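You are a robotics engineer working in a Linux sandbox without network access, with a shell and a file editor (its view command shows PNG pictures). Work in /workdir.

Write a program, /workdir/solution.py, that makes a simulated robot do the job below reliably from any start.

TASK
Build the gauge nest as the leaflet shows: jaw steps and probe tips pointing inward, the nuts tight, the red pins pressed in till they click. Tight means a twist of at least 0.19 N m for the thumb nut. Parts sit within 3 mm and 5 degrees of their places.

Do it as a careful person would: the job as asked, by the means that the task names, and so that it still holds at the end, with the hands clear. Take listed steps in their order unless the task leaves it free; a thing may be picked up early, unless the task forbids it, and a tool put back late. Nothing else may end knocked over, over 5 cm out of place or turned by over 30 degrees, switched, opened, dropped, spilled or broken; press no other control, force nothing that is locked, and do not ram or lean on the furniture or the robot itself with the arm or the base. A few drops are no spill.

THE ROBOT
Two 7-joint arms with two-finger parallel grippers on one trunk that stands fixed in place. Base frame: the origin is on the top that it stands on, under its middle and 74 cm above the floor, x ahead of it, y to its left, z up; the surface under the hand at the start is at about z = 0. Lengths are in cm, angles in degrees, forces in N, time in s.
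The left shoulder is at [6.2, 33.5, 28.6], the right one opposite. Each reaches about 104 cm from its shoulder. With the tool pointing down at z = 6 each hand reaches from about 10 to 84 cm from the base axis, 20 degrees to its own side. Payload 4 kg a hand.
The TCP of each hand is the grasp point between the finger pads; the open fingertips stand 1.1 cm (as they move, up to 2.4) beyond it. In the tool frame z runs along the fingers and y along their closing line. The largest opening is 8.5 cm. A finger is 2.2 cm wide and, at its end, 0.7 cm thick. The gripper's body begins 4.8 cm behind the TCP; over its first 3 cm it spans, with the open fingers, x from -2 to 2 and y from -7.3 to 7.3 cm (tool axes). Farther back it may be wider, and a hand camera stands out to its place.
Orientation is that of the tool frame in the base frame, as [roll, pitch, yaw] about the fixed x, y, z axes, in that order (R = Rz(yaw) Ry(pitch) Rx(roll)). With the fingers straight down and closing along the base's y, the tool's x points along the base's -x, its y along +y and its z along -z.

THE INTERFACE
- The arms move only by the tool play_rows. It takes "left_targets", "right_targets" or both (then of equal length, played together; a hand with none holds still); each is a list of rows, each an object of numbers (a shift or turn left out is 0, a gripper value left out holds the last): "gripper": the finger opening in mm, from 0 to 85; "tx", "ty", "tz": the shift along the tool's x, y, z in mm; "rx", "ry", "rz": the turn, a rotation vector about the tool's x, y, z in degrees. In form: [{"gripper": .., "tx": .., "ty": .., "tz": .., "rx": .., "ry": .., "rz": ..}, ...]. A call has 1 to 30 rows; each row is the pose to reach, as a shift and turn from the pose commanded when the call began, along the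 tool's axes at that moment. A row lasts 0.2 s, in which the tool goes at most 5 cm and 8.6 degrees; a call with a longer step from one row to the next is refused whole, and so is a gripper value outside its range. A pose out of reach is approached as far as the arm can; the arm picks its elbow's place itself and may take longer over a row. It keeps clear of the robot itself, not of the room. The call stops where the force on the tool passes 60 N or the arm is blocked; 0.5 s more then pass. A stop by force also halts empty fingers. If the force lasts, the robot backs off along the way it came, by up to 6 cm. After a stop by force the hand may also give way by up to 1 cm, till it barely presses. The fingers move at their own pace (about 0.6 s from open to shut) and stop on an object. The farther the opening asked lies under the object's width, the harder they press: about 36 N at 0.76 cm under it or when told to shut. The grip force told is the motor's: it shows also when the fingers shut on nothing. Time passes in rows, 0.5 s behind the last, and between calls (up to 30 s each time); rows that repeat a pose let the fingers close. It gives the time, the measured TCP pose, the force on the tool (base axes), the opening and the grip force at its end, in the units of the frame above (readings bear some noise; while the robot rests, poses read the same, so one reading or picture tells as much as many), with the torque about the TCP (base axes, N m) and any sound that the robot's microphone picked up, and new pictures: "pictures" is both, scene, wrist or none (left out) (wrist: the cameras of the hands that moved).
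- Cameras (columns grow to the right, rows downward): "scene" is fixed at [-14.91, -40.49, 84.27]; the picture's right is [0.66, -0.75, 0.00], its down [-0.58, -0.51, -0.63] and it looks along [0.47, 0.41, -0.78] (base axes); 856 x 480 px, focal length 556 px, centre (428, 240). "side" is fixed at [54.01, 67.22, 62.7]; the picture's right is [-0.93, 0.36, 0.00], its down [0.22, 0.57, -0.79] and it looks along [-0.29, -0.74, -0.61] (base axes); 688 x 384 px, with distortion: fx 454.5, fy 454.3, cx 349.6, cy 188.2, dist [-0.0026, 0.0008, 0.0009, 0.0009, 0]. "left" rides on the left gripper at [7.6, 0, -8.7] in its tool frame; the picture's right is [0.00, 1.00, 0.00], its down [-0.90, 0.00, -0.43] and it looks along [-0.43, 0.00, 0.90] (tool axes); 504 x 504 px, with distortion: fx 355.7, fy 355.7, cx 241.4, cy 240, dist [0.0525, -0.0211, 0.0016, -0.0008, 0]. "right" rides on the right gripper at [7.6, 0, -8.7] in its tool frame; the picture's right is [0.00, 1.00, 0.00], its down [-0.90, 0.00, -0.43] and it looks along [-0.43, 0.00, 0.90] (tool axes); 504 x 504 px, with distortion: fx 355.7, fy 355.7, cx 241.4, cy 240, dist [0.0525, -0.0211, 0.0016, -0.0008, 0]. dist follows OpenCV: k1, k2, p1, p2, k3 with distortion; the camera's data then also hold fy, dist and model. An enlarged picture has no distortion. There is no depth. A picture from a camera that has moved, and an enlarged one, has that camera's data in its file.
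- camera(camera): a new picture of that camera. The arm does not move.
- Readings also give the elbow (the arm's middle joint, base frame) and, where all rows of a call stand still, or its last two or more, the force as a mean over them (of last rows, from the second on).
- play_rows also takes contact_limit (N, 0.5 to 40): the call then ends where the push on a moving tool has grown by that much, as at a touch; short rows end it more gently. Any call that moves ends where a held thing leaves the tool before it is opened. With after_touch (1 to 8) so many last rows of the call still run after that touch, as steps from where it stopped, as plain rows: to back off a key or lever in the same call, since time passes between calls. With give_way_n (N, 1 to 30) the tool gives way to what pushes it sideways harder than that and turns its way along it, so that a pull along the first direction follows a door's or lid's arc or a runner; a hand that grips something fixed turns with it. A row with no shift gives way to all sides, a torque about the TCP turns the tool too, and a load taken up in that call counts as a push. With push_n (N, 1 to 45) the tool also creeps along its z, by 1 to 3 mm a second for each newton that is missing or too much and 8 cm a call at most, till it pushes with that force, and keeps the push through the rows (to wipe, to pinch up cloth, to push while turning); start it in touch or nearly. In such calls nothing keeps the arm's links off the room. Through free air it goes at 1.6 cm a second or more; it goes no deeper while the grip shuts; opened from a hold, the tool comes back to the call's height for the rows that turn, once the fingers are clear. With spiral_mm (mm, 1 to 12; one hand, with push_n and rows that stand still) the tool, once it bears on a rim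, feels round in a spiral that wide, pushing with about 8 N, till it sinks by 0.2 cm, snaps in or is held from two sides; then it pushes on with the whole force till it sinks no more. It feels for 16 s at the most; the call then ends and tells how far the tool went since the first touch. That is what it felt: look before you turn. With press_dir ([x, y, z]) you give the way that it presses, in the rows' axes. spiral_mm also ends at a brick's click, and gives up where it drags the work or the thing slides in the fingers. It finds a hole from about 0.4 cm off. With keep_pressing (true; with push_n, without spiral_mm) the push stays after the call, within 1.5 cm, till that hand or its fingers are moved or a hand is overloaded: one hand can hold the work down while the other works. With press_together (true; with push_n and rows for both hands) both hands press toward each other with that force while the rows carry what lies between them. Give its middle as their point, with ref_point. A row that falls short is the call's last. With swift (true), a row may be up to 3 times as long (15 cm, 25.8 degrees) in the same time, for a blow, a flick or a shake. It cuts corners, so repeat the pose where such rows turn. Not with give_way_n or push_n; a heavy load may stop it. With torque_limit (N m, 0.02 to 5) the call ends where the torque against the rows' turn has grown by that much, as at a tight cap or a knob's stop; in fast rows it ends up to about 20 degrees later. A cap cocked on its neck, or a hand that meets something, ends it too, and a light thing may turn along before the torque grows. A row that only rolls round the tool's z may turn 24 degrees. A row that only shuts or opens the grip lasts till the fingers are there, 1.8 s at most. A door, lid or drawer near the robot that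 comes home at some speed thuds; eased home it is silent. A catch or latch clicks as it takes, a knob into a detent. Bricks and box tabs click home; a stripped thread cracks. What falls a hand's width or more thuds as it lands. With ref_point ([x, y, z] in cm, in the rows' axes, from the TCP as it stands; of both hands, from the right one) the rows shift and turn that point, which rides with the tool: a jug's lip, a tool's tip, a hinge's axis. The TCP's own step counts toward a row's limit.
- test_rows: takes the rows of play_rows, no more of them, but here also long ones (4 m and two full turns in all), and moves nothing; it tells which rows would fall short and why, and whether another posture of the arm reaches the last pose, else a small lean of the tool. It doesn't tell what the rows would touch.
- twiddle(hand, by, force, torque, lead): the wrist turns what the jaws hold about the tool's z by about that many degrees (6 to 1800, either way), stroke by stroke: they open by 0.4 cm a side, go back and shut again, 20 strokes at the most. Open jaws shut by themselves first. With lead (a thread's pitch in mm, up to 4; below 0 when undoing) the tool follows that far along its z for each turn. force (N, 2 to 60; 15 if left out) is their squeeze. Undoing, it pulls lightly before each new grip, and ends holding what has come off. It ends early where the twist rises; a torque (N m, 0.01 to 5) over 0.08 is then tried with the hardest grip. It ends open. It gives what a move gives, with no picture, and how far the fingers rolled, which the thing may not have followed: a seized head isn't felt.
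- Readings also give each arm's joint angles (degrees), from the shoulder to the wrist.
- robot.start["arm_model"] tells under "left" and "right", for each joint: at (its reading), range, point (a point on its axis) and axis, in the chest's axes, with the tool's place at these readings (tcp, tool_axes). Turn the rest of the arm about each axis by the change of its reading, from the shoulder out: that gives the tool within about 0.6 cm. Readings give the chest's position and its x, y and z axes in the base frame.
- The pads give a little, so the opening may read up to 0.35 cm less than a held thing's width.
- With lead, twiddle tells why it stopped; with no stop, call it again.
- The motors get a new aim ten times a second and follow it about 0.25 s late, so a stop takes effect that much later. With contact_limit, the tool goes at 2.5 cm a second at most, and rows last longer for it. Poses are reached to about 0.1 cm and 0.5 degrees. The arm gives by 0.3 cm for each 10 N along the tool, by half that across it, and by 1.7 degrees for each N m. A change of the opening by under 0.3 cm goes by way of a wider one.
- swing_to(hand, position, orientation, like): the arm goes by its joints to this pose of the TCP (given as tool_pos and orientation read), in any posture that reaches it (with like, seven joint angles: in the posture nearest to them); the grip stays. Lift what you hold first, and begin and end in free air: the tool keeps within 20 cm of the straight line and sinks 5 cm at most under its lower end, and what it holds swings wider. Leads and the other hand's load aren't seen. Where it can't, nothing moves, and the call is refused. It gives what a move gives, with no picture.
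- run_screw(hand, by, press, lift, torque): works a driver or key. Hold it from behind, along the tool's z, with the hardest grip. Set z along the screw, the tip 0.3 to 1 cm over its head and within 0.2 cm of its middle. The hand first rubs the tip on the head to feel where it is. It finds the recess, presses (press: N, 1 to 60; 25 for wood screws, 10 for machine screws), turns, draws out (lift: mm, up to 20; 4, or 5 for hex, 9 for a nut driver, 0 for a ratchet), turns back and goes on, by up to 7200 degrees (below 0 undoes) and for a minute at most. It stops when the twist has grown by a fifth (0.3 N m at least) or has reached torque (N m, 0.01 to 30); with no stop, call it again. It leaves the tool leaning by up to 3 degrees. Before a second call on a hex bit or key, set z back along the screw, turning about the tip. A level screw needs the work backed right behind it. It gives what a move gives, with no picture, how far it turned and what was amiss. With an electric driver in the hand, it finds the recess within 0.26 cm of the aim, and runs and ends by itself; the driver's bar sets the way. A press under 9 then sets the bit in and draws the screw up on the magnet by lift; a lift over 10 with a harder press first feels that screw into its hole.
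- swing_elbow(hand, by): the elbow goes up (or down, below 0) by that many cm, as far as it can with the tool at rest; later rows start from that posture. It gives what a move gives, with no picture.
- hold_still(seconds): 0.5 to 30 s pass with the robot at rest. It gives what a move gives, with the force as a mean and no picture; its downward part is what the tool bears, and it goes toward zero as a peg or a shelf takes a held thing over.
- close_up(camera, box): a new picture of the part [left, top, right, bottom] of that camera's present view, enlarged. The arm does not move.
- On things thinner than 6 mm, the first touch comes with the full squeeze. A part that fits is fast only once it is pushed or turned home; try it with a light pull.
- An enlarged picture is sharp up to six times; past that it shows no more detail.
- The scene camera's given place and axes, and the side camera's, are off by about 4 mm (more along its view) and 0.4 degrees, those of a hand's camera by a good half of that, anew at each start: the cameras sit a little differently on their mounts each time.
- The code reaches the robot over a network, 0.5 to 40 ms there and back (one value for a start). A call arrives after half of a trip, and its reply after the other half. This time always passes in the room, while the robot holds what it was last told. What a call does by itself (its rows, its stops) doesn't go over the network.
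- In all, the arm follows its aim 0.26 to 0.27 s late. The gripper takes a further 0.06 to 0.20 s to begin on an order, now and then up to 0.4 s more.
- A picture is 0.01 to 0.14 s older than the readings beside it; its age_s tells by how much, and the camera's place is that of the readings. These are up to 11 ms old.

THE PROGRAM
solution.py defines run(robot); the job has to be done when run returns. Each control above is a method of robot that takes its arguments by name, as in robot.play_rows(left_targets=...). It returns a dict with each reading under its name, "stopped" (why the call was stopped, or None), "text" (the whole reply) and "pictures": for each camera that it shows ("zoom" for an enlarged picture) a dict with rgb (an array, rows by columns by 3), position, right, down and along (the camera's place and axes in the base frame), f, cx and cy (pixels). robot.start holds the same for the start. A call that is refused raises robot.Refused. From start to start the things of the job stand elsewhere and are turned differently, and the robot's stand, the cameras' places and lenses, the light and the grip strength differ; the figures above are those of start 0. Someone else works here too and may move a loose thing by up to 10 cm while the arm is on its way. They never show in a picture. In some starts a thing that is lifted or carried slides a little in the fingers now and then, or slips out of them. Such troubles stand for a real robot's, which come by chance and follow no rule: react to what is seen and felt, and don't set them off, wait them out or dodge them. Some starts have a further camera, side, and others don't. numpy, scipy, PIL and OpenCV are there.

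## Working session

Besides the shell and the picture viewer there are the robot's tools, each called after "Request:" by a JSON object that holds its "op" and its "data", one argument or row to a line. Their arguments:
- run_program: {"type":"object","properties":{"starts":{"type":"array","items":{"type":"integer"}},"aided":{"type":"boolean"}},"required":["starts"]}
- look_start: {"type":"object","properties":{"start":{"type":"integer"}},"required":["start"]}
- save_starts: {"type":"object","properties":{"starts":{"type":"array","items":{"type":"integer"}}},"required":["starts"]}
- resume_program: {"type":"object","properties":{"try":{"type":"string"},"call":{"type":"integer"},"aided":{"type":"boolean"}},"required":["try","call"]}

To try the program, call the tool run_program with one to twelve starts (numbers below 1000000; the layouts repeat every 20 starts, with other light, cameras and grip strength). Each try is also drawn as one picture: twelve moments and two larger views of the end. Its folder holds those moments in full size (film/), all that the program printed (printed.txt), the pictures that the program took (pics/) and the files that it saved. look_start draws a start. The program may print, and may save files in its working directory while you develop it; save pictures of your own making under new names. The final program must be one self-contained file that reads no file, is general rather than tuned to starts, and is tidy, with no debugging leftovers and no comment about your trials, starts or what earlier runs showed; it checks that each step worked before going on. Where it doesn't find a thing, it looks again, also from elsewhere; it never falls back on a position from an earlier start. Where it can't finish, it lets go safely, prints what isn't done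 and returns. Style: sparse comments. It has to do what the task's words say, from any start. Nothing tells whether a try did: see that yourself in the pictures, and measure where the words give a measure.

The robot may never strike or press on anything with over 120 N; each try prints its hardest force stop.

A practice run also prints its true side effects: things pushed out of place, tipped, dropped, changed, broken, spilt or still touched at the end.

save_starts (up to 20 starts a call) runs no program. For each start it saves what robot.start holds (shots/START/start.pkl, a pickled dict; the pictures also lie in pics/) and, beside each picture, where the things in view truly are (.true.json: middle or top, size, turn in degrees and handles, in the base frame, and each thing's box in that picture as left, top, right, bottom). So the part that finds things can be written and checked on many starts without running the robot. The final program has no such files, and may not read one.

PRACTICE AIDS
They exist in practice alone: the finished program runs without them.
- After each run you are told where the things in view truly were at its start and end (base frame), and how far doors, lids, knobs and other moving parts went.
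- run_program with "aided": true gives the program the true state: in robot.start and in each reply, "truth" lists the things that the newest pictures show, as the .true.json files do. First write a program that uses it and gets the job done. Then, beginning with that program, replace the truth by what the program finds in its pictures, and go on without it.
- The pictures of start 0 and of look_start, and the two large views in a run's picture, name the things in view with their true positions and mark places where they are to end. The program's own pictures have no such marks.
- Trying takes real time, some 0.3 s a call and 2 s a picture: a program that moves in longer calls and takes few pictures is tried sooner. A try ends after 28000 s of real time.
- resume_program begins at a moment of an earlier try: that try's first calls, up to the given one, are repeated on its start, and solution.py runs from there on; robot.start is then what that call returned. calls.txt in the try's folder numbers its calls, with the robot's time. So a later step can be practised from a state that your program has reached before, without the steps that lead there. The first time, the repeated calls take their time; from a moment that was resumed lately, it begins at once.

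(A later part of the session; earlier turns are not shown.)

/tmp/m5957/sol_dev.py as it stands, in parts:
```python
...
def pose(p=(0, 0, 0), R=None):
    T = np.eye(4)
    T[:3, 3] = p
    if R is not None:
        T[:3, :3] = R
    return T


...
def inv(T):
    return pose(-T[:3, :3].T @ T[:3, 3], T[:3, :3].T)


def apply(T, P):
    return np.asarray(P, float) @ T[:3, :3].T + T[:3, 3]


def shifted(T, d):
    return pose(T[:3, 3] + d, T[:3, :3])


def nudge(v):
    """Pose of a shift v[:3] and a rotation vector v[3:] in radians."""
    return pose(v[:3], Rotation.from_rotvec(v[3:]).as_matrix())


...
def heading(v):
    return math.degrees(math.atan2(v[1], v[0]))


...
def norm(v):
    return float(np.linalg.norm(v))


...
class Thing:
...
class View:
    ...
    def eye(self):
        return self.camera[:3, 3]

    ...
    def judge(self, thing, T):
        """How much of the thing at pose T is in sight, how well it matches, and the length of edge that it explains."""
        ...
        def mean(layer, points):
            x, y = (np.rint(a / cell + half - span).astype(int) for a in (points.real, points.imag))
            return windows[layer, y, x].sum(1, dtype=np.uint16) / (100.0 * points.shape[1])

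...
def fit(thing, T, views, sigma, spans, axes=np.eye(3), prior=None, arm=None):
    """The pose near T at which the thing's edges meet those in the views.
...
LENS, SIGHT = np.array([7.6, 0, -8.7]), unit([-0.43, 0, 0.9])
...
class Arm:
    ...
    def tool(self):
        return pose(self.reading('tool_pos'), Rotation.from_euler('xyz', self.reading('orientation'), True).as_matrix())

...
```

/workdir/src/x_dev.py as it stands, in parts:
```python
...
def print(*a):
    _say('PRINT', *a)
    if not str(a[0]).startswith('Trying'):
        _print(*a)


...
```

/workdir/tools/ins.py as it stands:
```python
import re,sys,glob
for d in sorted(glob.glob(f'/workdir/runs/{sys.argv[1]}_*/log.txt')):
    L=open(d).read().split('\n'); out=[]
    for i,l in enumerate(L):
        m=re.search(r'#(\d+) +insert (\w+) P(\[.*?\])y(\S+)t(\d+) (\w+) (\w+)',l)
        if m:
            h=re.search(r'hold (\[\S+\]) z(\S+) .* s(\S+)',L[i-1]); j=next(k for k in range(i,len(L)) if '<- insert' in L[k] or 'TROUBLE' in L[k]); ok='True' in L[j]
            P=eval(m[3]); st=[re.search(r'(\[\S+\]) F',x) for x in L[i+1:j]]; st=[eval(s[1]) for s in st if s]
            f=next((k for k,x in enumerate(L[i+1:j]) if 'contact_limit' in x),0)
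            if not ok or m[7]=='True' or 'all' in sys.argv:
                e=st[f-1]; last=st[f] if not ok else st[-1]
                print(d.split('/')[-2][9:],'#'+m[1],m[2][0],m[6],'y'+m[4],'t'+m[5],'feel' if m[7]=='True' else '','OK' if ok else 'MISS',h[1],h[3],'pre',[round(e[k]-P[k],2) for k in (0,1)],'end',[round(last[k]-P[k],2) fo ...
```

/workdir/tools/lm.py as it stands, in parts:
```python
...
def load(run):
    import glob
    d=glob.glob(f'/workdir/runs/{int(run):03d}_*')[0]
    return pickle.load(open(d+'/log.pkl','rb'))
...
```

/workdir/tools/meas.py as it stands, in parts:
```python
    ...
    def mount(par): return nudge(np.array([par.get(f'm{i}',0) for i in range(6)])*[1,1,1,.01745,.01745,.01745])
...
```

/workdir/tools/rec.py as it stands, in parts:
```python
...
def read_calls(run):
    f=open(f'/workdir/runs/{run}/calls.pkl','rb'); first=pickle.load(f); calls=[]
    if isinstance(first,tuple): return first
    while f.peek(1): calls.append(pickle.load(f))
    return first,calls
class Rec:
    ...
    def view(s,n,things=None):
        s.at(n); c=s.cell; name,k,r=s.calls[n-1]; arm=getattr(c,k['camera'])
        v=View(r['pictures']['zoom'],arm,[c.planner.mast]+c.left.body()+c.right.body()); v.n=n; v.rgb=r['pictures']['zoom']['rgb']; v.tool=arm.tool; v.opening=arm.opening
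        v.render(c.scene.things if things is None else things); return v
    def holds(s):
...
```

```bash
cd /workdir && export OMP_NUM_THREADS=1 OPENBLAS_NUM_THREADS=1 && python tools/ins.py 013 all | cut -c1-120 | head -60; python tools/ins.py 014 all | wc -l; diff <(sed -n '/def deliver/,/def set_down/p' src_013/*.py) <(sed -n '/def deliver/,/def set_down/p' src/g_job.py); diff <(sed -n '/def measure_hold/,/^    def /p' src_013/*.py) <(sed -n '/def measure_hold/,/^    def /p' src/g_job.py); diff src_013/d_arm.py src/d_arm.py
```

```text
0 #87 r cone0 y-15 t0  OK [-0.034,-0.001,6.186] 0.81 pre [0.03, 0.0] end [-0.01, -0.04, 0.01]
0 #107 l jaw2 y-150 t2  OK [-0.358,0.017,3.22] 0.81 pre [-0.03, 0.02] end [0.04, 0.04, 0.05]
0 #129 r jaw0 y-30 t11  OK [-0.212,-0.006,3.33] 0.91 pre [-0.03, 0.05] end [-0.02, 0.03, 0.04]
0 #250 r jaw1 y90 t11  OK [-0.121,-0.009,3.353] 0.81 pre [-0.04, 0.01] end [0.08, 0.03, 0.02]
0 #271 l nut2 y-65 t13  OK [0.238,0.018,3.23] 0.85 pre [0.05, 0.03] end [0.0, -0.01, 0.62]
0 #301 r nut1 y-125 t1  OK [0.083,0.019,3.011] 0.76 pre [0.04, 0.03] end [0.02, 0.07, 0.63]
0 #337 l nut0 y-86 t13  OK [0.22,0.007,3.197] 0.84 pre [0.03, 0.03] end [-0.07, 0.01, 0.62]
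0 #368 r probe2 y-30 t4  OK [-1.066,-0.01,2.091] 0.69 pre [0.02, -0.01] end [0.01, 0.04, 0.0]
0 #389 r probe1 y30 t3  OK [1.022,-0.019,2.101] 0.63 pre [0.03, -0.02] end [0.03, 0.04, 0.01]
0 #410 r probe0 y90 t4  OK [-0.963,-0.008,2.045] 0.51 pre [-0.05, 0.0] end [-0.04, 0.03, 0.0]
0 #470 l pin0 y-176 t21  OK [-0.845,0.017,4.4] 0.77 pre [0.05, -0.04] end [0.02, 0.04, 0.6]
0 #493 l pin2 y180 t0  OK [0.033,0.007,4.303] 0.79 pre [-0.04, 0.0] end [0.06, 0.0, 0.66]
0 #516 r pin1 y64 t1  OK [0.05,-0.009,4.293] 0.70 pre [0.05, 0.01] end [0.02, 0.03, 0.69]
2 #100 r cone0 y-41 t0  OK [-0.06,0.018,6.129] 0.85 pre [-0.01, -0.04] end [0.0, -0.01, 0.03]
2 #120 r jaw2 y-150 t35  OK [0.224,0.005,3.763] 0.86 pre [-0.03, -0.04] end [0.01, 0.01, -0.02]
2 #153 l jaw1 y90 t2  OK [-0.449,-0.001,3.256] 0.92 pre [0.02, 0.01] end [0.05, 0.0, 0.01]
2 #211 r jaw0 y-30 t0  OK [-0.493,-0.01,3.31] 0.91 pre [0.01, -0.01] end [0.05, 0.04, -0.02]
2 #232 r nut2 y-74 t13  OK [0.27,0.016,3.24] 0.85 pre [0.02, 0.0] end [-0.01, 0.01, 0.61]
2 #262 r nut1 y-76 t2  OK [-0.088,0.02,3.031] 0.88 pre [-0.01, 0.0] end [0.0, 0.01, 0.62]
2 #292 r nut0 y-93 t25  OK [0.393,0.021,3.158] 0.88 pre [-0.01, 0.01] end [0.01, 0.0, 0.63]
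2 #321 r probe0 y-90 t2  OK [0.858,0.025,2.118] 0.68 pre [0.0, -0.03] end [0.02, -0.01, 0.05]
2 #341 r probe1 y-150 t8  OK [-0.953,0.01,2.2] 0.74 pre [-0.02, -0.01] end [0.02, -0.01, -0.02]
2 #410 l probe2 y150 t3  OK [0.885,-0.014,2.066] 0.75 pre [0.05, -0.03] end [0.05, 0.01, 0.02]
2 #433 r pin1 y86 t1  OK [-0.028,-0.01,4.351] 0.72 pre [0.03, -0.04] end [-0.03, 0.0, 0.66]
2 #496 r pin0 y-16 t41  OK [-1.989,-0.007,4.226] 0.85 pre [0.06, 0.07] end [0.0, 0.03, 0.61]
2 #521 l pin2 y174 t1  OK [0.052,-0.001,4.285] 0.77 pre [0.02, -0.03] end [-0.01, -0.03, 0.65]
7 #46 l cone0 y-33 t0  OK [0.046,-0.006,6.202] 0.83 pre [0.02, -0.03] end [0.0, -0.02, 0.0]
7 #66 l jaw2 y-150 t1  OK [-0.364,0.012,3.194] 0.91 pre [0.01, 0.06] end [0.01, -0.02, 0.11]
7 #111 r jaw0 y-30 t1  OK [-0.41,0.016,3.207] 0.76 pre [-0.05, 0.0] end [-0.02, 0.03, 0.05]
7 #172 r jaw1 y-90 t11  OK [0.226,-0.002,3.312] 0.85 pre [-0.05, 0.05] end [0.05, 0.03, 0.02]
7 #195 l nut2 y-146 t2  OK [0.0,0.02,2.972] 0.86 pre [-0.01, -0.02] end [0.04, 0.01, 0.63]
7 #238 r nut0 y4 t2  OK [0.102,0.023,2.988] 0.84 pre [-0.05, -0.03] end [-0.02, 0.03, 0.59]
7 #270 r nut1 y-121 t5  OK [0.033,-0.022,3.301] 0.85 pre [0.01, 0.01] end [-0.05, -0.01, 0.55]
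7 #300 r probe0 y90 t11  OK [-0.894,-0.014,1.839] 0.77 pre [0.03, -0.06] end [0.02, 0.02, 0.03]
7 #336 l probe2 y-30 t4  OK [-0.864,-0.009,2.071] 0.74 pre [-0.03, 0.03] end [0.03, 0.0, -0.02]
7 #360 r probe1 y30 t16  OK [0.926,0.024,1.881] 0.57 pre [-0.03, 0.0] end [-0.01, 0.05, 0.03]
7 #380 r pin2 y25 t0  OK [0.031,0.015,4.26] 0.75 pre [0.06, 0.01] end [0.01, 0.0, 0.66]
7 #403 r pin1 y65 t0  OK [-0.013,0.019,4.298] 0.73 pre [0.04, 0.04] end [-0.03, -0.01, 0.71]
7 #426 r pin0 y36 t0  OK [0.095,0.018,4.343] 0.66 pre [0.01, 0.06] end [-0.03, 0.02, 0.7]
9 #102 r cone0 y17 t1  OK [-0.084,0.065,6.117] 0.77 pre [-0.01, 0.05] end [-0.04, -0.01, 0.1]
9 #140 r jaw2 y-150 t1  OK [-0.55,-0.015,3.214] 0.90 pre [-0.04, -0.01] end [0.01, -0.05, 0.03]
9 #161 r jaw0 y-30 t0  OK [-0.588,0.001,3.275] 0.48 pre [0.04, 0.02] end [0.0, 0.02, -0.02]
9 #885 r jaw1 y90 t0  OK [-0.659,0.005,3.228] 0.89 pre [-0.01, 0.0] end [-0.01, -0.03, 0.04]
9 #905 l nut2 y-144 t2  OK [0.165,-0.015,2.9] 0.83 pre [-0.03, -0.01] end [0.01, -0.03, 0.7]
9 #949 l nut0 y164 t2  OK [0.14,-0.005,3.012] 0.88 pre [-0.05, 0.03] end [-0.02, -0.06, 0.76]
18
25a26,27
>                 if misses == 3:
>                     self.doubts.append((part.kind, [goal[:3, 3]]))
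5,17c5,8
<         view = self.look(arm, apply(expected, part.centre), part.size + 1.3)
<         axes, spans = tool[:3, :3], (0.3, 0.2, 0.12, 0.08, 0.05)
<         T = fit(part, expected, [view], (0.2, 0.02, 0.05, 0.4, 2, 0.4), spans, axes)
<         _, score, length = view.judge(part, T)
<         if score < 0.55 or norm(T[:3, 3] - expected[:3, 3]) > 0.2:
<             pads = tool @ pose([0, 0, fingertip(arm.width) - 0.5])
<             for x, z, a in itertools.product((-0.6, 0, 0.6), (-0.4, 0, 0.4), (-14, 0, 14)):
<                 start = pads @ pose([x, 0, z]) @ turn(Y, a) @ inv(pads) @ expected
<                 slid = fit(part, start, [view], (0.5, 0.02, 0.4, 0.4, 10, 0.4), (0.5,) + spans, axes, expected)
<                 verdict = view.judge(part, slid)
<                 if verdict[2] > max(length, 0) * 1.03:
<                     T, (_, score, length) = slid, verdict
<         if score > GOOD:
---
>         view = self.look(arm, apply(expected, part.centre), part.size + 1.5)
>         T = in_hand(part, view, tool @ pose([0, 0, fingertip(arm.width) - 0.5]), expected)
>         part.score = view.judge(part, T)[1]
>         if part.score > GOOD:
19,20c10
<         part.score = score
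<         return score > GOOD
---
>         return part.score > GOOD
42c42
<         self.home = self.facing((32, 53 if self.side > 0 else -36, 30), -60 * self.side, 10)
---
>         self.home = self.facing((32, 53, 34), -60, 10) if self.side > 0 else self.facing((34, -38, 46), 0, 10)
92c92,93
<     def limbs(self, q, opening):
---
>     def limbs(self, q, radii, end):
>         """Upper arm, forearm and wrist as rods, up to a place on the tool's axis."""
94,96c95,98
<         links = rod(rod(Shape(), self.shoulder, elbow, 6), elbow, wrist, 5.5)
<         rod(links, wrist, apply(tool, [0, 0, -16]), 4.5)
<         return [Thing('robot', np.eye(4), links), Thing('robot', tool, hand_shape(round(opening, 1)))]
---
>         joints, links = [self.shoulder, elbow, wrist, apply(tool, end * Z)], Shape()
>         for a, b, radius in zip(joints, joints[1:], radii):
>             rod(links, a, b, radius)
>         return Thing('robot', np.eye(4), links)
99,101c101,102
<         links, hand = self.limbs(self.joints, self.opening)
<         hand.T = self.tool
<         return [links, hand, self.column]
---
>         hand = Thing('robot', self.tool, hand_shape(round(self.opening, 1)))
>         return [self.limbs(self.joints, (6, 5.5, 4.5), -16), hand, self.column]
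```

```bash
cd /workdir && awk '$2=="#193"{p=1} p{print; if($2=="#214") exit}' runs/015_start33/log.txt | cut -c1-330 | sed 's/  */ /g'; grep -h spiral runs/015_*/log.txt | sed 's/  */ /g' | cut -c1-420 | sed 's/.*w [0-9.]* //' | cut -c1-330
```

```text
 561.9 #193 look left V193 f1207
 561.9 #193 <- measure_hold left True hold [0.069,-0.01,2.915] z[-0.058,0.0,-0.998] x[-0.933,-0.356,0.054] s0.92 cpu0.3
 561.9 #193 insert left P[36.16,23.49,5.92]y156t3 nut0 True
 563.0 #194 . play_rows left 1 [36.07,23.5,7.47] F [0.0,0.6,-0.5] w 2.46 
 563.8 #195 . play_rows left 1 [36.24,23.5,7.48] F [-0.4,0.4,0.3] w 2.46 
 564.5 #196 . play_rows left 1 [36.23,23.5,7.47] F [0.2,0.3,0.6] w 2.46 
 566.2 #197 . play_rows left 6 {'contact_limit': 4} [36.12,23.41,7.15] F [-0.8,0.1,0.5] w 2.46 stopped in row 6 (left hand): the force on the tool changed by as much as was asked; the commanded pose now lies on the row's line, as far along as the tool got
 581.1 #198 . play_rows left 2 {'push_n': 8, 'spiral_mm': 3} [36.18,23.5,6.08] F [0.2,-0.4,0.1] w 2.39 the left tool went since the first touch: [0.05, 0.1, -0.49] | stopped in row 2 (left hand): it sank and bears again, or is held from two sides; the commanded pose is now the measured one
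 581.1 #198 <- insert True cpu0.0
 581.1 #198 release left P[36.21,23.57,3.0]y135t180 nut0
 582.2 #199 . play_rows left 1 [36.19,23.5,6.07] F [-0.9,0.1,0.3] w 3.04 
 583.4 #200 . play_rows left 3 [36.25,23.48,8.05] F [0.0,0.3,0.1] w 3.04 
 584.3 #201 . play_rows left 2 [36.18,23.59,14.15] F [-0.2,-1.4,-0.2] w 3.04 
 584.3 #201 confirm left nut[36.21,23.57,3.86]s0.92
 584.3 #202 look left V202 f1795
 584.3 #202 <- height_in_seat nut[36.21,23.57,3.86]s0.83 0.51 cpu0.1
 584.3 #202 tighten nut[36.21,23.57,3.86]s0.83
 584.3 #202 go left P[36.21,23.57,10.49]y-167t0
 588.6 #203 . swing_to left [36.2,23.54,10.49] F [-0.2,-0.1,0.1] w 3.04 
 589.6 #204 . play_rows left 1 [36.2,23.54,10.48] F [0.4,-0.2,0.8] w 3.59 
 591.7 #205 . play_rows left 8 {'contact_limit': 8} [36.21,23.64,6.5] F [0.0,1.2,0.3] w 3.59 
 654.4 #206 . twiddle left {'by': 1800, 'torque': 0.28} [36.19,23.56,6.33] F [0.3,-0.7,0.1] w 3.72 fingers rolled: 890.0 | strokes: 6
 726.6 #207 . twiddle left {'by': 1800, 'torque': 0.28} [36.2,23.56,5.99] F [-1.1,-0.5,0.8] w 3.6 fingers rolled: 900.0 | strokes: 6
 789.5 #208 . twiddle left {'by': 1800, 'torque': 0.28} [36.18,23.59,5.9] F [0.3,-0.7,0.4] w 3.65 fingers rolled: 454.0 | strokes: 6
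 849.0 #209 . twiddle left {'by': 1800, 'torque': 0.28} [36.12,23.6,5.92] F [0.0,-0.2,-0.3] w 3.72 fingers rolled: 314.0 | strokes: 7
 923.6 #210 . twiddle left {'by': 1800, 'torque': 0.28} [36.11,23.59,6.39] F [-0.3,0.3,0.4] w 3.67 fingers rolled: 920.0 | strokes: 6
 923.6 #210 <- tighten left cpu1.7
 924.7 #211 . play_rows left 3 [36.15,23.62,8.41] F [-0.6,0.1,-0.1] w 3.67 
 925.7 #212 . play_rows left 2 [36.25,23.46,14.41] F [0.2,-0.5,0.2] w 3.67 
 925.7 #212 confirm left nut[36.21,23.57,3.86]s0.83
 925.7 #213 look left V213 f1795
 925.7 #213 <- height_in_seat nut[36.21,23.57,3.86]s0.79 -0.01 cpu0.0
 925.7 #213 tighten nut[36.21,23.57,3.86]s0.79
 925.7 #213 go left P[36.21,23.57,10.49]y-137t0
 934.8 #214 . swing_to left [36.23,23.52,10.49] F [0.2,-0.6,0.6] w 3.67 
(right hand): it sank and bears again, or is held from two sides; the commanded pose is now the measured one
(left hand): it sank and bears again, or is held from two sides; the commanded pose is now the measured one
(right hand): it sank and bears again, or is held from two sides; the commanded pose is now the measured one
(left hand): it sank and bears again, or is held from two sides; the commanded pose is now the measured one
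(left hand): it sank and bears again, or is held from two sides; the commanded pose is now the measured one
(left hand): it sank and bears again, or is held from two sides; the commanded pose is now the measured one
```

```bash
cd /workdir && export OMP_NUM_THREADS=1 OPENBLAS_NUM_THREADS=1 && cat > /tmp/q.py <<'E'
import sys; sys.path[:0]=['/workdir/tools']
from rec import *
first,calls=read_calls('015_start33')
for n in (206,208,209,210,217,218,219):
    name,k,r=calls[n-1]
    print(n,name,k if name=='twiddle' else '', [l for l in r['text'].split('\n') if not l.startswith(('right','chest'))])
E
python /tmp/q.py; grep -h "twiddle" runs/015_*/log.txt | sed 's/  */ /g' | sed 's/.*} //' | awk '{print}' | cut -c1-200 | sed 's/F \[[^ ]*\] //' | head -70
```

```text
206 twiddle {'hand': 'left', 'by': 1800, 'force': 15, 'torque': 0.28, 'lead': 1.0} ['t: 654.4', 'left_tool_pos: [36.19, 23.56, 6.33]', 'left_orientation: [179.7, 0.0, 112.6]', 'left_wrist_force: [0.3, -0.7, 0.1]', 'left_mean force: [-0.19, 0.08, -0.03]', 'left_moment: [-0.03, 0.0, 0.02]', 'left_gripper_width: 3.72', 'left_grasp_force: 0.0', 'left_joint angles: [-25.0, 45.1, -62.6, 128.3, 61.2, 46.1, 167.3]', 'left_elbow: [32.17, 46.34, 58.68]', 'fingers rolled: 890.0', 'strokes: 6']
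208 twiddle {'hand': 'left', 'by': 1800, 'force': 15, 'torque': 0.28, 'lead': 1.0} ['t: 789.5', 'left_tool_pos: [36.18, 23.59, 5.9]', 'left_orientation: [-179.7, -0.1, -110.8]', 'left_wrist_force: [0.3, -0.7, 0.4]', 'left_mean force: [-0.19, -0.03, 0.17]', 'left_moment: [0.0, -0.01, 0.0]', 'left_gripper_width: 3.65', 'left_grasp_force: 0.0', 'left_joint angles: [-6.2, 31.7, -31.0, 129.1, 35.9, 27.3, 57.2]', 'left_elbow: [27.56, 35.87, 64.21]', 'fingers rolled: 454.0', 'strokes: 6']
209 twiddle {'hand': 'left', 'by': 1800, 'force': 15, 'torque': 0.28, 'lead': 1.0} ['t: 849.0', 'left_tool_pos: [36.12, 23.6, 5.92]', 'left_orientation: [-179.6, 0.0, -41.5]', 'left_wrist_force: [0.0, -0.2, -0.3]', 'left_mean force: [0.06, -0.1, 0.13]', 'left_moment: [0.0, 0.02, -0.01]', 'left_gripper_width: 3.72', 'left_grasp_force: 0.1', 'left_joint angles: [8.5, 28.3, -11.7, 129.6, 15.0, 23.2, 8.8]', 'left_elbow: [25.77, 30.69, 65.37]', 'fingers rolled: 314.0', 'strokes: 7']
210 twiddle {'hand': 'left', 'by': 1800, 'force': 15, 'torque': 0.28, 'lead': 1.0} ['t: 923.6', 'left_tool_pos: [36.11, 23.59, 6.39]', 'left_orientation: [179.6, 0.2, 119.5]', 'left_wrist_force: [-0.3, 0.3, 0.4]', 'left_mean force: [0.2, 0.32, 0.04]', 'left_moment: [-0.01, 0.0, 0.02]', 'left_gripper_width: 3.67', 'left_grasp_force: 0.2', 'left_joint angles: [-25.3, 45.0, -62.8, 128.6, 61.4, 46.0, 160.2]', 'left_elbow: [32.14, 46.26, 58.82]', 'fingers rolled: 920.0', 'strokes: 6']
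217 twiddle {'hand': 'left', 'by': 1800, 'force': 15, 'torque': 0.28, 'lead': 1.0} ['t: 953.3', 'left_tool_pos: [36.17, 23.62, 6.52]', 'left_orientation: [-180.0, 0.0, -48.6]', 'left_wrist_force: [0.1, -0.1, 0.3]', 'left_mean force: [-0.12, 0.07, 0.09]', 'left_moment: [0.02, -0.04, 0.01]', 'left_gripper_width: 3.73', 'left_grasp_force: 0.0', 'left_joint angles: [14.3, 26.7, -3.5, 129.4, 3.8, 23.9, 27.7]', 'left_elbow: [24.52, 29.13, 66.19]', 'fingers rolled: 61.0', 'strokes: 2', 'stopped: the twist at the wrist rose to the torque asked for']
218 play_rows  ['t: 954.5', 'left_tool_pos: [36.14, 23.61, 8.5]', 'left_orientation: [-180.0, -0.1, -48.6]', 'left_wrist_force: [0.7, -0.7, 0.3]', 'left_moment: [-0.03, -0.02, 0.0]', 'left_gripper_width: 3.73', 'left_grasp_force: 0.1', 'left_joint angles: [13.8, 23.6, -4.1, 128.3, 3.4, 28.1, 28.0]', 'left_elbow: [22.26, 29.42, 67.15]', "left joints allow a turn about the tool's z of: [220.0, -280.0]"]
219 play_rows  ['t: 955.4', 'left_tool_pos: [36.12, 23.6, 14.73]', 'left_orientation: [-179.9, -0.2, -48.6]', 'left_wrist_force: [0.8, 0.0, 0.0]', 'left_moment: [-0.04, -0.02, -0.03]', 'left_gripper_width: 3.73', 'left_grasp_force: 0.0', 'left_joint angles: [12.5, 14.9, -5.4, 123.8, 2.0, 41.2, 29.3]', 'left_elbow: [16.36, 30.97, 69.41]', "left joints allow a turn about the tool's z of: [230.0, -290.0]"]
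[36.26,2.37,6.17] w 3.75 fingers rolled: 870.0 | strokes: 6
[36.2,2.49,5.97] w 3.71 fingers rolled: 900.0 | strokes: 6
[36.17,2.46,5.96] w 3.67 fingers rolled: 520.0 | strokes: 8
[36.19,2.5,6.06] w 3.67 fingers rolled: 534.0 | strokes: 9
[36.23,2.49,6.24] w 3.67 fingers rolled: 294.0 | strokes: 8 | stopped: the twist at the wrist rose to the torque asked for
[36.2,13.56,6.23] w 3.72 fingers rolled: 880.0 | strokes: 6
[36.21,13.57,6.02] w 3.61 fingers rolled: 900.0 | strokes: 6
[36.18,13.6,5.9] w 3.65 fingers rolled: 426.0 | strokes: 5 | stopped: the twist at the wrist rose to the torque asked for
[26.58,7.94,6.24] w 3.73 fingers rolled: 890.0 | strokes: 6
[26.6,8.02,5.85] w 3.73 fingers rolled: 900.0 | strokes: 6
[26.62,8.04,5.7] w 3.59 fingers rolled: 373.0 | strokes: 5 | stopped: the twist at the wrist rose to the torque asked for
[36.2,13.54,6.21] w 3.8 fingers rolled: 970.0 | strokes: 6
[36.22,13.56,6.07] w 3.8 fingers rolled: 900.0 | strokes: 6
[36.25,13.58,6.02] w 3.8 fingers rolled: 302.0 | strokes: 4 | stopped: the twist at the wrist rose to the torque asked for
[36.24,2.49,6.37] w 3.67 fingers rolled: 880.0 | strokes: 6
[36.22,2.5,6.23] w 3.64 fingers rolled: 900.0 | strokes: 6
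[36.14,2.45,6.16] w 3.69 fingers rolled: 398.0 | strokes: 5 | stopped: the twist at the wrist rose to the torque asked for
[26.59,8.02,6.26] w 3.79 fingers rolled: 980.0 | strokes: 6
[26.62,8.02,6.17] w 3.79 fingers rolled: 900.0 | strokes: 6
[26.63,8.02,6.13] w 3.79 fingers rolled: 295.0 | strokes: 4 | stopped: the twist at the wrist rose to the torque asked for
[36.16,12.42,6.2] w 3.71 fingers rolled: 910.0 | strokes: 6
[36.2,12.48,6.08] w 3.69 fingers rolled: 900.0 | strokes: 6
[36.19,12.49,5.91] w 3.59 fingers rolled: 372.0 | strokes: 5 | stopped: the twist at the wrist rose to the torque asked for
[36.21,23.48,6.26] w 3.78 fingers rolled: 890.0 | strokes: 6
[36.18,23.56,5.96] w 3.78 fingers rolled: 900.0 | strokes: 6
[36.14,23.6,5.84] w 3.78 fingers rolled: 398.0 | strokes: 5 | stopped: the twist at the wrist rose to the torque asked for
[26.65,18.03,6.21] w 3.78 fingers rolled: 930.0 | strokes: 6
[26.56,17.98,5.99] w 3.74 fingers rolled: 900.0 | strokes: 6
[26.64,18.03,5.89] w 3.69 fingers rolled: 361.0 | strokes: 5 | stopped: the twist at the wrist rose to the torque asked for
[26.58,8.02,6.17] w 3.69 fingers rolled: 980.0 | strokes: 6
[26.6,8.0,6.05] w 3.61 fingers rolled: 900.0 | strokes: 6
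[26.55,7.99,6.01] w 3.66 fingers rolled: 295.0 | strokes: 4 | stopped: the twist at the wrist rose to the torque asked for
[36.23,2.49,6.3] w 3.76 fingers rolled: 870.0 | strokes: 6
[36.23,2.49,6.15] w 3.76 fingers rolled: 900.0 | strokes: 6
[36.21,2.45,5.98] w 3.76 fingers rolled: 405.0 | strokes: 5 | stopped: the twist at the wrist rose to the torque asked for
[36.21,13.5,6.3] w 3.66 fingers rolled: 930.0 | strokes: 6
[36.17,13.58,6.23] w 3.59 fingers rolled: 900.0 | strokes: 6
[36.21,13.57,6.12] w 3.63 fingers rolled: 321.0 | strokes: 4 | stopped: the twist at the wrist rose to the torque asked for
[36.19,2.47,6.17] w 3.77 fingers rolled: 900.0 | strokes: 6
[36.13,2.46,6.01] w 3.72 fingers rolled: 900.0 | strokes: 6
[36.23,2.47,6.03] w 3.72 fingers rolled: 372.0 | strokes: 5 | stopped: the twist at the wrist rose to the torque asked for
[36.21,13.52,6.09] w 3.69 fingers rolled: 970.0 | strokes: 6
[36.21,13.55,5.91] w 3.61 fingers rolled: 900.0 | strokes: 6
[36.2,13.59,5.72] w 3.65 fingers rolled: 316.0 | strokes: 4 | stopped: the twist at the wrist rose to the torque asked for
[26.57,8.0,6.23] w 3.71 fingers rolled: 890.0 | strokes: 6
[26.6,7.98,6.01] w 3.61 fingers rolled: 900.0 | strokes: 6
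[26.61,8.03,5.88] w 3.61 fingers rolled: 419.0 | strokes: 5 | stopped: the twist at the wrist rose to the torque asked for
[36.17,-7.53,6.24] w 3.8 fingers rolled: 940.0 | strokes: 6
[36.24,-7.54,6.03] w 3.8 fingers rolled: 900.0 | strokes: 6
[36.22,-7.55,6.0] w 3.8 fingers rolled: 361.0 | strokes: 5 | stopped: the twist at the wrist rose to the torque asked for
[26.63,-2.0,6.27] w 3.82 fingers rolled: 910.0 | strokes: 6
[26.52,-2.03,6.14] w 3.82 fingers rolled: 900.0 | strokes: 6
[26.59,-2.02,6.08] w 3.73 fingers rolled: 372.0 | strokes: 5 | stopped: the twist at the wrist rose to the torque asked for
[36.17,3.63,6.27] w 3.78 fingers rolled: 930.0 | strokes: 6
[36.2,3.52,6.06] w 3.73 fingers rolled: 910.0 | strokes: 6
[36.24,3.55,6.03] w 3.65 fingers rolled: 348.0 | strokes: 4 | stopped: the twist at the wrist rose to the torque asked for
[31.2,7.41,6.26] w 3.76 fingers rolled: 930.0 | strokes: 6
[31.21,7.49,6.08] w 3.72 fingers rolled: 900.0 | strokes: 6
[31.21,7.52,5.96] w 3.68 fingers rolled: 321.0 | strokes: 4 | stopped: the twist at the wrist rose to the torque asked for
[31.19,18.61,6.15] w 3.76 fingers rolled: 880.0 | strokes: 6
[31.21,18.48,5.78] w 3.69 fingers rolled: 900.0 | strokes: 6
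[31.18,18.54,5.73] w 3.66 fingers rolled: 373.0 | strokes: 5 | stopped: the twist at the wrist rose to the torque asked for
[21.66,13.1,6.38] w 3.62 fingers rolled: 920.0 | strokes: 6
[21.58,13.02,6.12] w 3.68 fingers rolled: 910.0 | strokes: 6
[21.61,12.96,6.13] w 3.68 fingers rolled: 321.0 | strokes: 4 | stopped: the twist at the wrist rose to the torque asked for
[36.21,12.5,6.22] w 3.74 fingers rolled: 910.0 | strokes: 6
[36.23,12.46,5.93] w 3.62 fingers rolled: 900.0 | strokes: 6
[36.21,12.46,5.78] w 3.71 fingers rolled: 327.0 | strokes: 4 | stopped: the twist at the wrist rose to the torque asked for
[36.19,23.56,6.33] w 3.72 fingers rolled: 890.0 | strokes: 6
[36.2,23.56,5.99] w 3.6 fingers rolled: 900.0 | strokes: 6
```

```bash
cd /workdir && ls runs/015_start33 runs/015_start33/film | head -40; cat runs/015_start33/printed.txt; grep -n "twiddle" runs/015_start33/calls.txt | head -20; grep -h "twiddle\|tighten" runs/015_start21/log.txt | sed 's/  */ /g' | cut -c1-200 | head -12
```

```text
runs/015_start33:
calls.pkl
calls.txt
film
film.png
log.txt
pics
printed.txt
solution.py

runs/015_start33/film:
00_0s.png
01_32s.png
02_78s.png
03_140s.png
04_178s.png
05_230s.png
06_324s.png
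07_532s.png
08_727s.png
09_973s.png
10_1404s.png
11_1619s.png
The gauge nest is built.
troubles: {'no way to take the probe': 9}
170:170 421.2 s twiddle
171:171 492.9 s twiddle
172:172 532.5 s twiddle
206:206 654.4 s twiddle
207:207 726.6 s twiddle
208:208 789.5 s twiddle
209:209 849.0 s twiddle
210:210 923.6 s twiddle
217:217 953.3 s twiddle
247:247 1064.7 s twiddle
248:248 1137.0 s twiddle
249:249 1197.3 s twiddle
 402.8 #193 tighten nut[36.19,2.45,3.87]s0.86
 472.0 #197 . twiddle left {'by': 1800, 'torque': 0.28} [36.26,2.37,6.17] F [-0.7,0.3,-0.6] w 3.75 fingers rolled: 870.0 | strokes: 6
 545.2 #198 . twiddle left {'by': 1800, 'torque': 0.28} [36.2,2.49,5.97] F [1.0,-0.1,-0.6] w 3.71 fingers rolled: 900.0 | strokes: 6
 618.4 #199 . twiddle left {'by': 1800, 'torque': 0.28} [36.17,2.46,5.96] F [0.3,0.0,0.2] w 3.67 fingers rolled: 520.0 | strokes: 8
 699.2 #200 . twiddle left {'by': 1800, 'torque': 0.28} [36.19,2.5,6.06] F [-0.7,1.3,0.1] w 3.67 fingers rolled: 534.0 | strokes: 9
 757.7 #201 . twiddle left {'by': 1800, 'torque': 0.28} [36.23,2.49,6.24] F [-0.1,-0.2,0.2] w 3.67 fingers rolled: 294.0 | strokes: 8 | stopped: the twist at the wrist rose to the torque asked for
 757.7 #201 <- tighten left cpu1.5
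 789.6 #226 tighten nut[36.19,13.55,3.87]s0.81
 858.7 #230 . twiddle left {'by': 1800, 'torque': 0.28} [36.2,13.56,6.23] F [0.1,-0.7,0.4] w 3.72 fingers rolled: 880.0 | strokes: 6
 931.0 #231 . twiddle left {'by': 1800, 'torque': 0.28} [36.21,13.57,6.02] F [-0.6,-0.2,-0.1] w 3.61 fingers rolled: 900.0 | strokes: 6
 982.8 #232 . twiddle left {'by': 1800, 'torque': 0.28} [36.18,13.6,5.9] F [0.2,0.4,0.7] w 3.65 fingers rolled: 426.0 | strokes: 5 | stopped: the twist at the wrist rose to the torque asked for
 982.8 #232 <- tighten left cpu1.6
```

```bash
cd /workdir && export OMP_NUM_THREADS=1 OPENBLAS_NUM_THREADS=1 && head -c 600 tools/plates.json; echo; cat > /tmp/q.py <<'E'
import sys,json; sys.path[:0]=['/workdir/tools']
from rec import *
np.set_printoptions(suppress=True,precision=3)
for run in ['015_start%d'%s for s in (21,23,24,26,28,29,32,33)]+['013_start0','013_start2','013_start7','013_start9']:
    r=Rec(run); first,calls=r.first,r.calls; last=first; data={'left':[],'right':[]}
    for n,k,q in calls:
        if isinstance(q,dict) and 'left_tool_pos' in q: last=q
        if n=='close_up':
            p=q['pictures']['zoom']; a=k['camera']
            R=Rotation.from_euler('xyz',last[a+'_orientation'],True).as_matrix()
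            data[a].append(np.array(p['position'])-last[a+'_tool_pos']-R@[7.57,0,-8.7])
    print(run,*[f"{a[0]} b{np.mean(d,0)} nest{getattr(r.cell,a).nest[:2,3]} {heading(getattr(r.cell,a).nest[:3,0]):.2f} m{getattr(r.cell,a).mount[:3,3]}" for a,d in data.items()],sep='\n    ')
E
python /tmp/q.py
```

```text
{"0": [28, 13, 0], "1": [33, 8, 0], "2": [33, 3, 0], "3": [33, 8, 0], "4": [33, 18, 0], "5": [33, 18, 0], "6": [33, 8, 0], "7": [33, 18, 0], "8": [33, 8, 0], "9": [33, -2, 0], "10": [33, 3, 0], "11": [33, 8, 0], "12": [28, 13, 0], "13": [33, 18, 0], "14": [33, 18, 0], "15": [33, 13, 0], "16": [28, 13, 0], "17": [33, 18, 0], "18": [33, -2, 0], "19": [28, 8, 0]}
015_start21
    l b[-0.017  0.003  0.105] nest[32.99  8.  ] -0.01 m[0.09 0.04 0.17]
    r b[-0.014  0.08   0.043] nest[32.99  8.09] 0.11 m[-0.29 -0.28  0.11]
015_start23
    l b[ 0.021 -0.003  0.079] nest[33.05  7.97] 0.02 m[-0.12 -0.19 -0.21]
    r b[ 0.    -0.06   0.035] nest[33.04  7.92] -0.05 m[-0.17 -0.16 -0.35]
015_start24
    l b[-0.015 -0.014  0.108] nest[32.98 18.04] -0.10 m[ 0.06 -0.02 -0.1 ]
    r b[-0.075  0.023  0.037] nest[32.92 18.09] 0.03 m[-0.06 -0.03 -0.36]
015_start26
    l b[ 0.02  -0.011  0.096] nest[33.03  8.01] -0.05 m[0.03 0.   0.01]
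    r b[ 0.007 -0.076  0.037] nest[33.02  7.95] 0.04 m[ 0.   -0.01 -0.02]
015_start28
    l b[-0.014  0.018  0.105] nest[32.95  8.03] 0.00 m[-0.14  0.02 -0.04]
    r b[0.053 0.059 0.034] nest[33.01  8.07] -0.04 m[-0.28 -0.15  0.01]
015_start29
    l b[0.01  0.019 0.084] nest[33.   -1.95] 0.09 m[0.08 0.08 0.53]
    r b[0.067 0.026 0.03 ] nest[33.06 -1.94] 0.03 m[-0.25  0.23 -0.48]
015_start32
    l b[-0.007 -0.008  0.077] nest[27.96 12.95] -0.02 m[ 0.15 -0.08 -0.07]
    r b[-0.049  0.02   0.025] nest[27.95 13.01] -0.03 m[ 0.07 -0.31 -0.23]
015_start33
    l b[-0.001 -0.016  0.094] nest[33.   18.03] -0.05 m[-0.1  -0.09 -0.24]
    r b[-0.073 -0.005  0.035] nest[32.94 18.05] 0.06 m[-0.01 -0.09 -0.17]
013_start0
    l b[ 0.014 -0.005  0.09 ] nest[27.96 12.98] -0.11 m[ 0.01 -0.1   0.12]
    r b[-0.035 -0.063  0.036] nest[27.95 12.93] 0.05 m[-0.15 -0.13 -0.29]
013_start2
    l b[ 0.009 -0.008  0.082] nest[33.01  3.01] 0.02 m[-0.14 -0.19  0.37]
    r b[-0.019 -0.06   0.032] nest[32.97  2.96] 0.06 m[-0.09 -0.03  0.22]
013_start7
    l b[0.003 0.025 0.119] nest[32.93 17.99] 0.05 m[-0.04  0.09  0.14]
    r b[0.085 0.027 0.043] nest[33.03 18.01] -0.09 m[ 0.03 -0.11  0.16]
013_start9
    l b[0.002 0.019 0.082] nest[33.01 -1.98] 0.09 m[-0.19 -0.03  0.64]
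    r b[0.063 0.001 0.028] nest[33.07 -1.99] 0.03 m[ 0.11 -0.13 -0.27]
```

```bash
cd /workdir && export OMP_NUM_THREADS=1 OPENBLAS_NUM_THREADS=1 && cat > /tmp/q.py <<'E'
import sys,json; sys.path[:0]=['/workdir/tools']
from rec import *
np.set_printoptions(suppress=True,precision=3)
PL=json.load(open('/workdir/tools/plates.json'))
L=np.array([7.57,0,-8.7]); RC=np.c_[Y,np.cross(SIGHT,Y),SIGHT]
res={m:[] for m in 'OABC'}
for run in ['015_start%d'%s for s in (21,23,24,26,28,29,32,33)]:
    r=Rec(run); true=np.array(PL[str(int(run.split('t')[-1])%20)],float)
    ns=[i+1 for i,c in enumerate(r.calls) if c[0]=='close_up'][:14]
    vs=[r.view(n) for n in ns]
    for a in r.cell.arms:
        views=[v for v in vs if v.arm is a]; g=[v.given for v in views]; m0=a.mount
        b=np.mean([v.given[:3,3]-apply(v.tool,L) for v in views],0); out=[]
        for mode in 'OABC':
            for v,G in zip(views,g):
                v.given={'O':G,'A':shifted(G,-b),'B':pose(apply(v.tool,L),G[:3,:3]),'C':v.tool@pose(L,RC)}[mode]
            a.mount=m0; plate=r.cell.scene.plate; T=a.nest
            T=fit(plate,T,views,(1,1,.005,.02,.02,3),(.3,.2,.15,.1,.1,.1),arm=a)
            sc=np.mean([v.judge(plate,T)[1] for v in views])
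            res[mode].append([*(T[:2,3]-true[:2]),heading(T[:3,0]),sc])
for m,v in res.items():
    v=np.array(v); print(m,'mean',v.mean(0),'rms',np.sqrt((v**2).mean(0))[:3],'max',abs(v).max(0)[:3])
E
time python /tmp/q.py
```

```text
O mean [-0.006  0.02   0.001  0.696] rms [0.04  0.054 0.056] max [0.083 0.09  0.115]
A mean [0.002 0.016 0.004 0.697] rms [0.023 0.035 0.056] max [0.052 0.067 0.116]
B mean [-0.001  0.017 -0.004  0.696] rms [0.022 0.033 0.046] max [0.044 0.065 0.085]
C mean [-0.003  0.015 -0.     0.698] rms [0.009 0.018 0.053] max [0.02  0.026 0.122]
real	0m58.528s
user	0m57.925s
sys	0m0.548s
```

```bash
cd /workdir && export OMP_NUM_THREADS=1 OPENBLAS_NUM_THREADS=1 && cat > /tmp/q.py <<'E'
import sys,json; sys.path[:0]=['/workdir/tools']
from rec import *
np.set_printoptions(suppress=True,precision=3,linewidth=200)
L=np.array([7.57,0,-8.7]); RC=np.c_[Y,np.cross(SIGHT,Y),SIGHT]
for run in ['015_start%d'%s for s in (21,23,24,26,28,29,32,33)]:
    r=Rec(run)
    ns=[i+1 for i,c in enumerate(r.calls) if c[0]=='close_up'][:14]
    vs=[r.view(n) for n in ns]
    for a in r.cell.arms:
        views=[v for v in vs if v.arm is a]
        for v in views: v.given=v.tool@pose(L,RC)
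        plate=r.cell.scene.plate
        a.nest=fit(plate,a.nest,views,(1,1,.005,.02,.02,3),(.3,.2,.15,.1,.1,.1),arm=a)
    out={'left':[],'right':[]}
    for n,kind,H,s in r.holds():
        v=r.view(n); v.given=v.tool@pose(L,RC); H=H.copy(); H[1,3]=0
        part=Thing(kind,np.eye(4))
        T=fit(part,v.tool@H,[v],(0.2,0.3,0.05,0.5,2,0.5),(0.3,0.2,0.12,0.08,0.05,.05),v.tool[:3,:3])
        out[v.arm.name].append('%s%+.0f'%(kind[:2],100*apply(inv(v.tool)@T,part.centre)[1]))
    for a in out: print(run[-2:],a[0],*out[a])
E
time python /tmp/q.py
```

```text
21 l pi+3 co+1 ja+1 nu+1 nu+1 nu+1 nu+1 pr+1 pi+3 pi+3
21 r pi-1 ja-2 ja-3 pr-3 pr-1 pr-1 pi-2 pi+2
23 l pi+3 ja-1 ja-0 nu-1 nu-0 pr-1 pr-1 pi-1
23 r co-1 ja-2 nu-1 pr-1 pi+3 pi-2 pi-3 pi-1
24 l co-1 ja-3 ja-2 ja-1 nu-1 nu-1 nu-1 nu-1 pr-0 pr-1 pi-6 pi-6
24 r pr-1 pr-1 ja-2 pr-1 pr-0 pi-1
26 l ja+1 nu-1 nu-1 pr-1 pr-1 pi-1
26 r co+1 ja+0 ja-0 nu-0 pr-1 pr+0 pr+0 pi+5 pi+4 pi+1
28 l ja-2 nu-2 nu-1 pr-2 pi-5 pi-4
28 r pr-1 co+0 ja-1 ja-2 ja-2 nu+0 pr-0 pr-1 pi-3
29 l pi-3 ja-1 pr-2 pr-1 pi+2
29 r ja+0 co-0 ja-1 ja+0 nu+1 nu+1 nu+0 pr-0 pr-0 pi+3 pi-1
32 l co+2 ja+2 ja+1 ja+2 nu+1 nu+1 nu+1
32 r pr-1 nu+0 pr+0 pr+0 pr-0 pr-1 pr-4 pr-1 pi+3 pi+3 pi+2 pi-0
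33 l ja+0 ja+2 ja+1 nu+1 nu+1 nu+1 nu+1 pr+2 pi-1
33 r pr+0 co-0 ja-1 pr+0 pr+0 pr+0 pr-0 pi+4 pi+3
real	0m55.003s
user	0m54.336s
sys	0m0.592s
```

```bash
cd /workdir && export OMP_NUM_THREADS=1 OPENBLAS_NUM_THREADS=1 && cat > /tmp/q.py <<'E'
import sys,json; sys.path[:0]=['/workdir/tools']
from rec import *
np.set_printoptions(suppress=True,precision=3,linewidth=200)
chains=[]
for run in ['015_start%d'%s for s in (21,23,24,26,28,29,32,33)]:
    first,calls=read_calls(run); aim=None
    for n,k,r in calls:
        if not isinstance(r,dict) or n=='close_up': continue
        if n=='swing_to':
            a=k['hand']; aim=pose(k['position'],Rotation.from_euler('xyz',k['orientation'],True).as_matrix()); ch=[]; chains.append(ch); d=1
        elif n=='play_rows' and aim is not None and not r['stopped'] and 'push_n' not in k:
            row=k[a+'_targets'][-1]; D=nudge(np.r_[[row.get(x,0)/10 for x in ('tx','ty','tz')],np.radians([row.get(x,0) for x in ('rx','ry','rz')])]); aim=aim@D; d=norm(D[:3,3])
        else: aim=None; continue
        if d>0: ch.append((np.array(r[a+'_tool_pos'])-aim[:3,3],d,'contact_limit' in k,n,len(k.get(a+'_targets',[]))))
for i in range(5):
    e=np.array([c[i][0] for c in chains if len(c)>i]); print('pos',i,len(e),e.mean(0),e.std(0))
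for i in range(4):
    e=np.array([np.r_[c[i][0],c[i+1][0]] for c in chains if len(c)>i+1]); print('corr',i,[round(np.corrcoef(e[:,j],e[:,j+3])[0,1],2) for j in range(3)])
for name,f in (('tiny',lambda x:x[1]<.2),('contact',lambda x:x[2]),('big',lambda x:x[1]>.2 and not x[2] and x[3]!='swing_to')):
    e=np.array([x[0] for c in chains for x in c if f(x)]); print(name,len(e),e.mean(0),e.std(0),np.percentile(abs(e[:,:2]),[50,90,99]))
E
time python /tmp/q.py
```

```text
pos 0 644 [ 0.036 -0.167 -0.003] [1.268 2.1   0.123]
pos 1 302 [ 0.092 -0.357 -0.009] [1.859 3.063 0.125]
pos 2 251 [-0.008 -0.003 -0.003] [0.042 0.049 0.051]
pos 3 218 [-0.002 -0.004  0.033] [0.042 0.044 0.079]
pos 4 182 [-0.    -0.005  0.022] [0.069 0.071 0.091]
corr 0 [np.float64(1.0), np.float64(1.0), np.float64(0.8)]
corr 1 [np.float64(0.17), np.float64(0.34), np.float64(0.22)]
corr 2 [np.float64(0.37), np.float64(0.45), np.float64(0.42)]
corr 3 [np.float64(0.26), np.float64(0.1), np.float64(0.2)]
tiny 78 [-0.013  0.008  0.004] [0.045 0.049 0.044] [0.032 0.079 0.13 ]
contact 465 [-0.003 -0.005  0.018] [0.041 0.045 0.076] [0.025 0.07  0.117]
big 456 [ 0.061 -0.237  0.004] [1.514 2.499 0.116] [0.041 0.118 6.759]
real	0m1.084s
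user	0m0.701s
sys	0m0.363s
```

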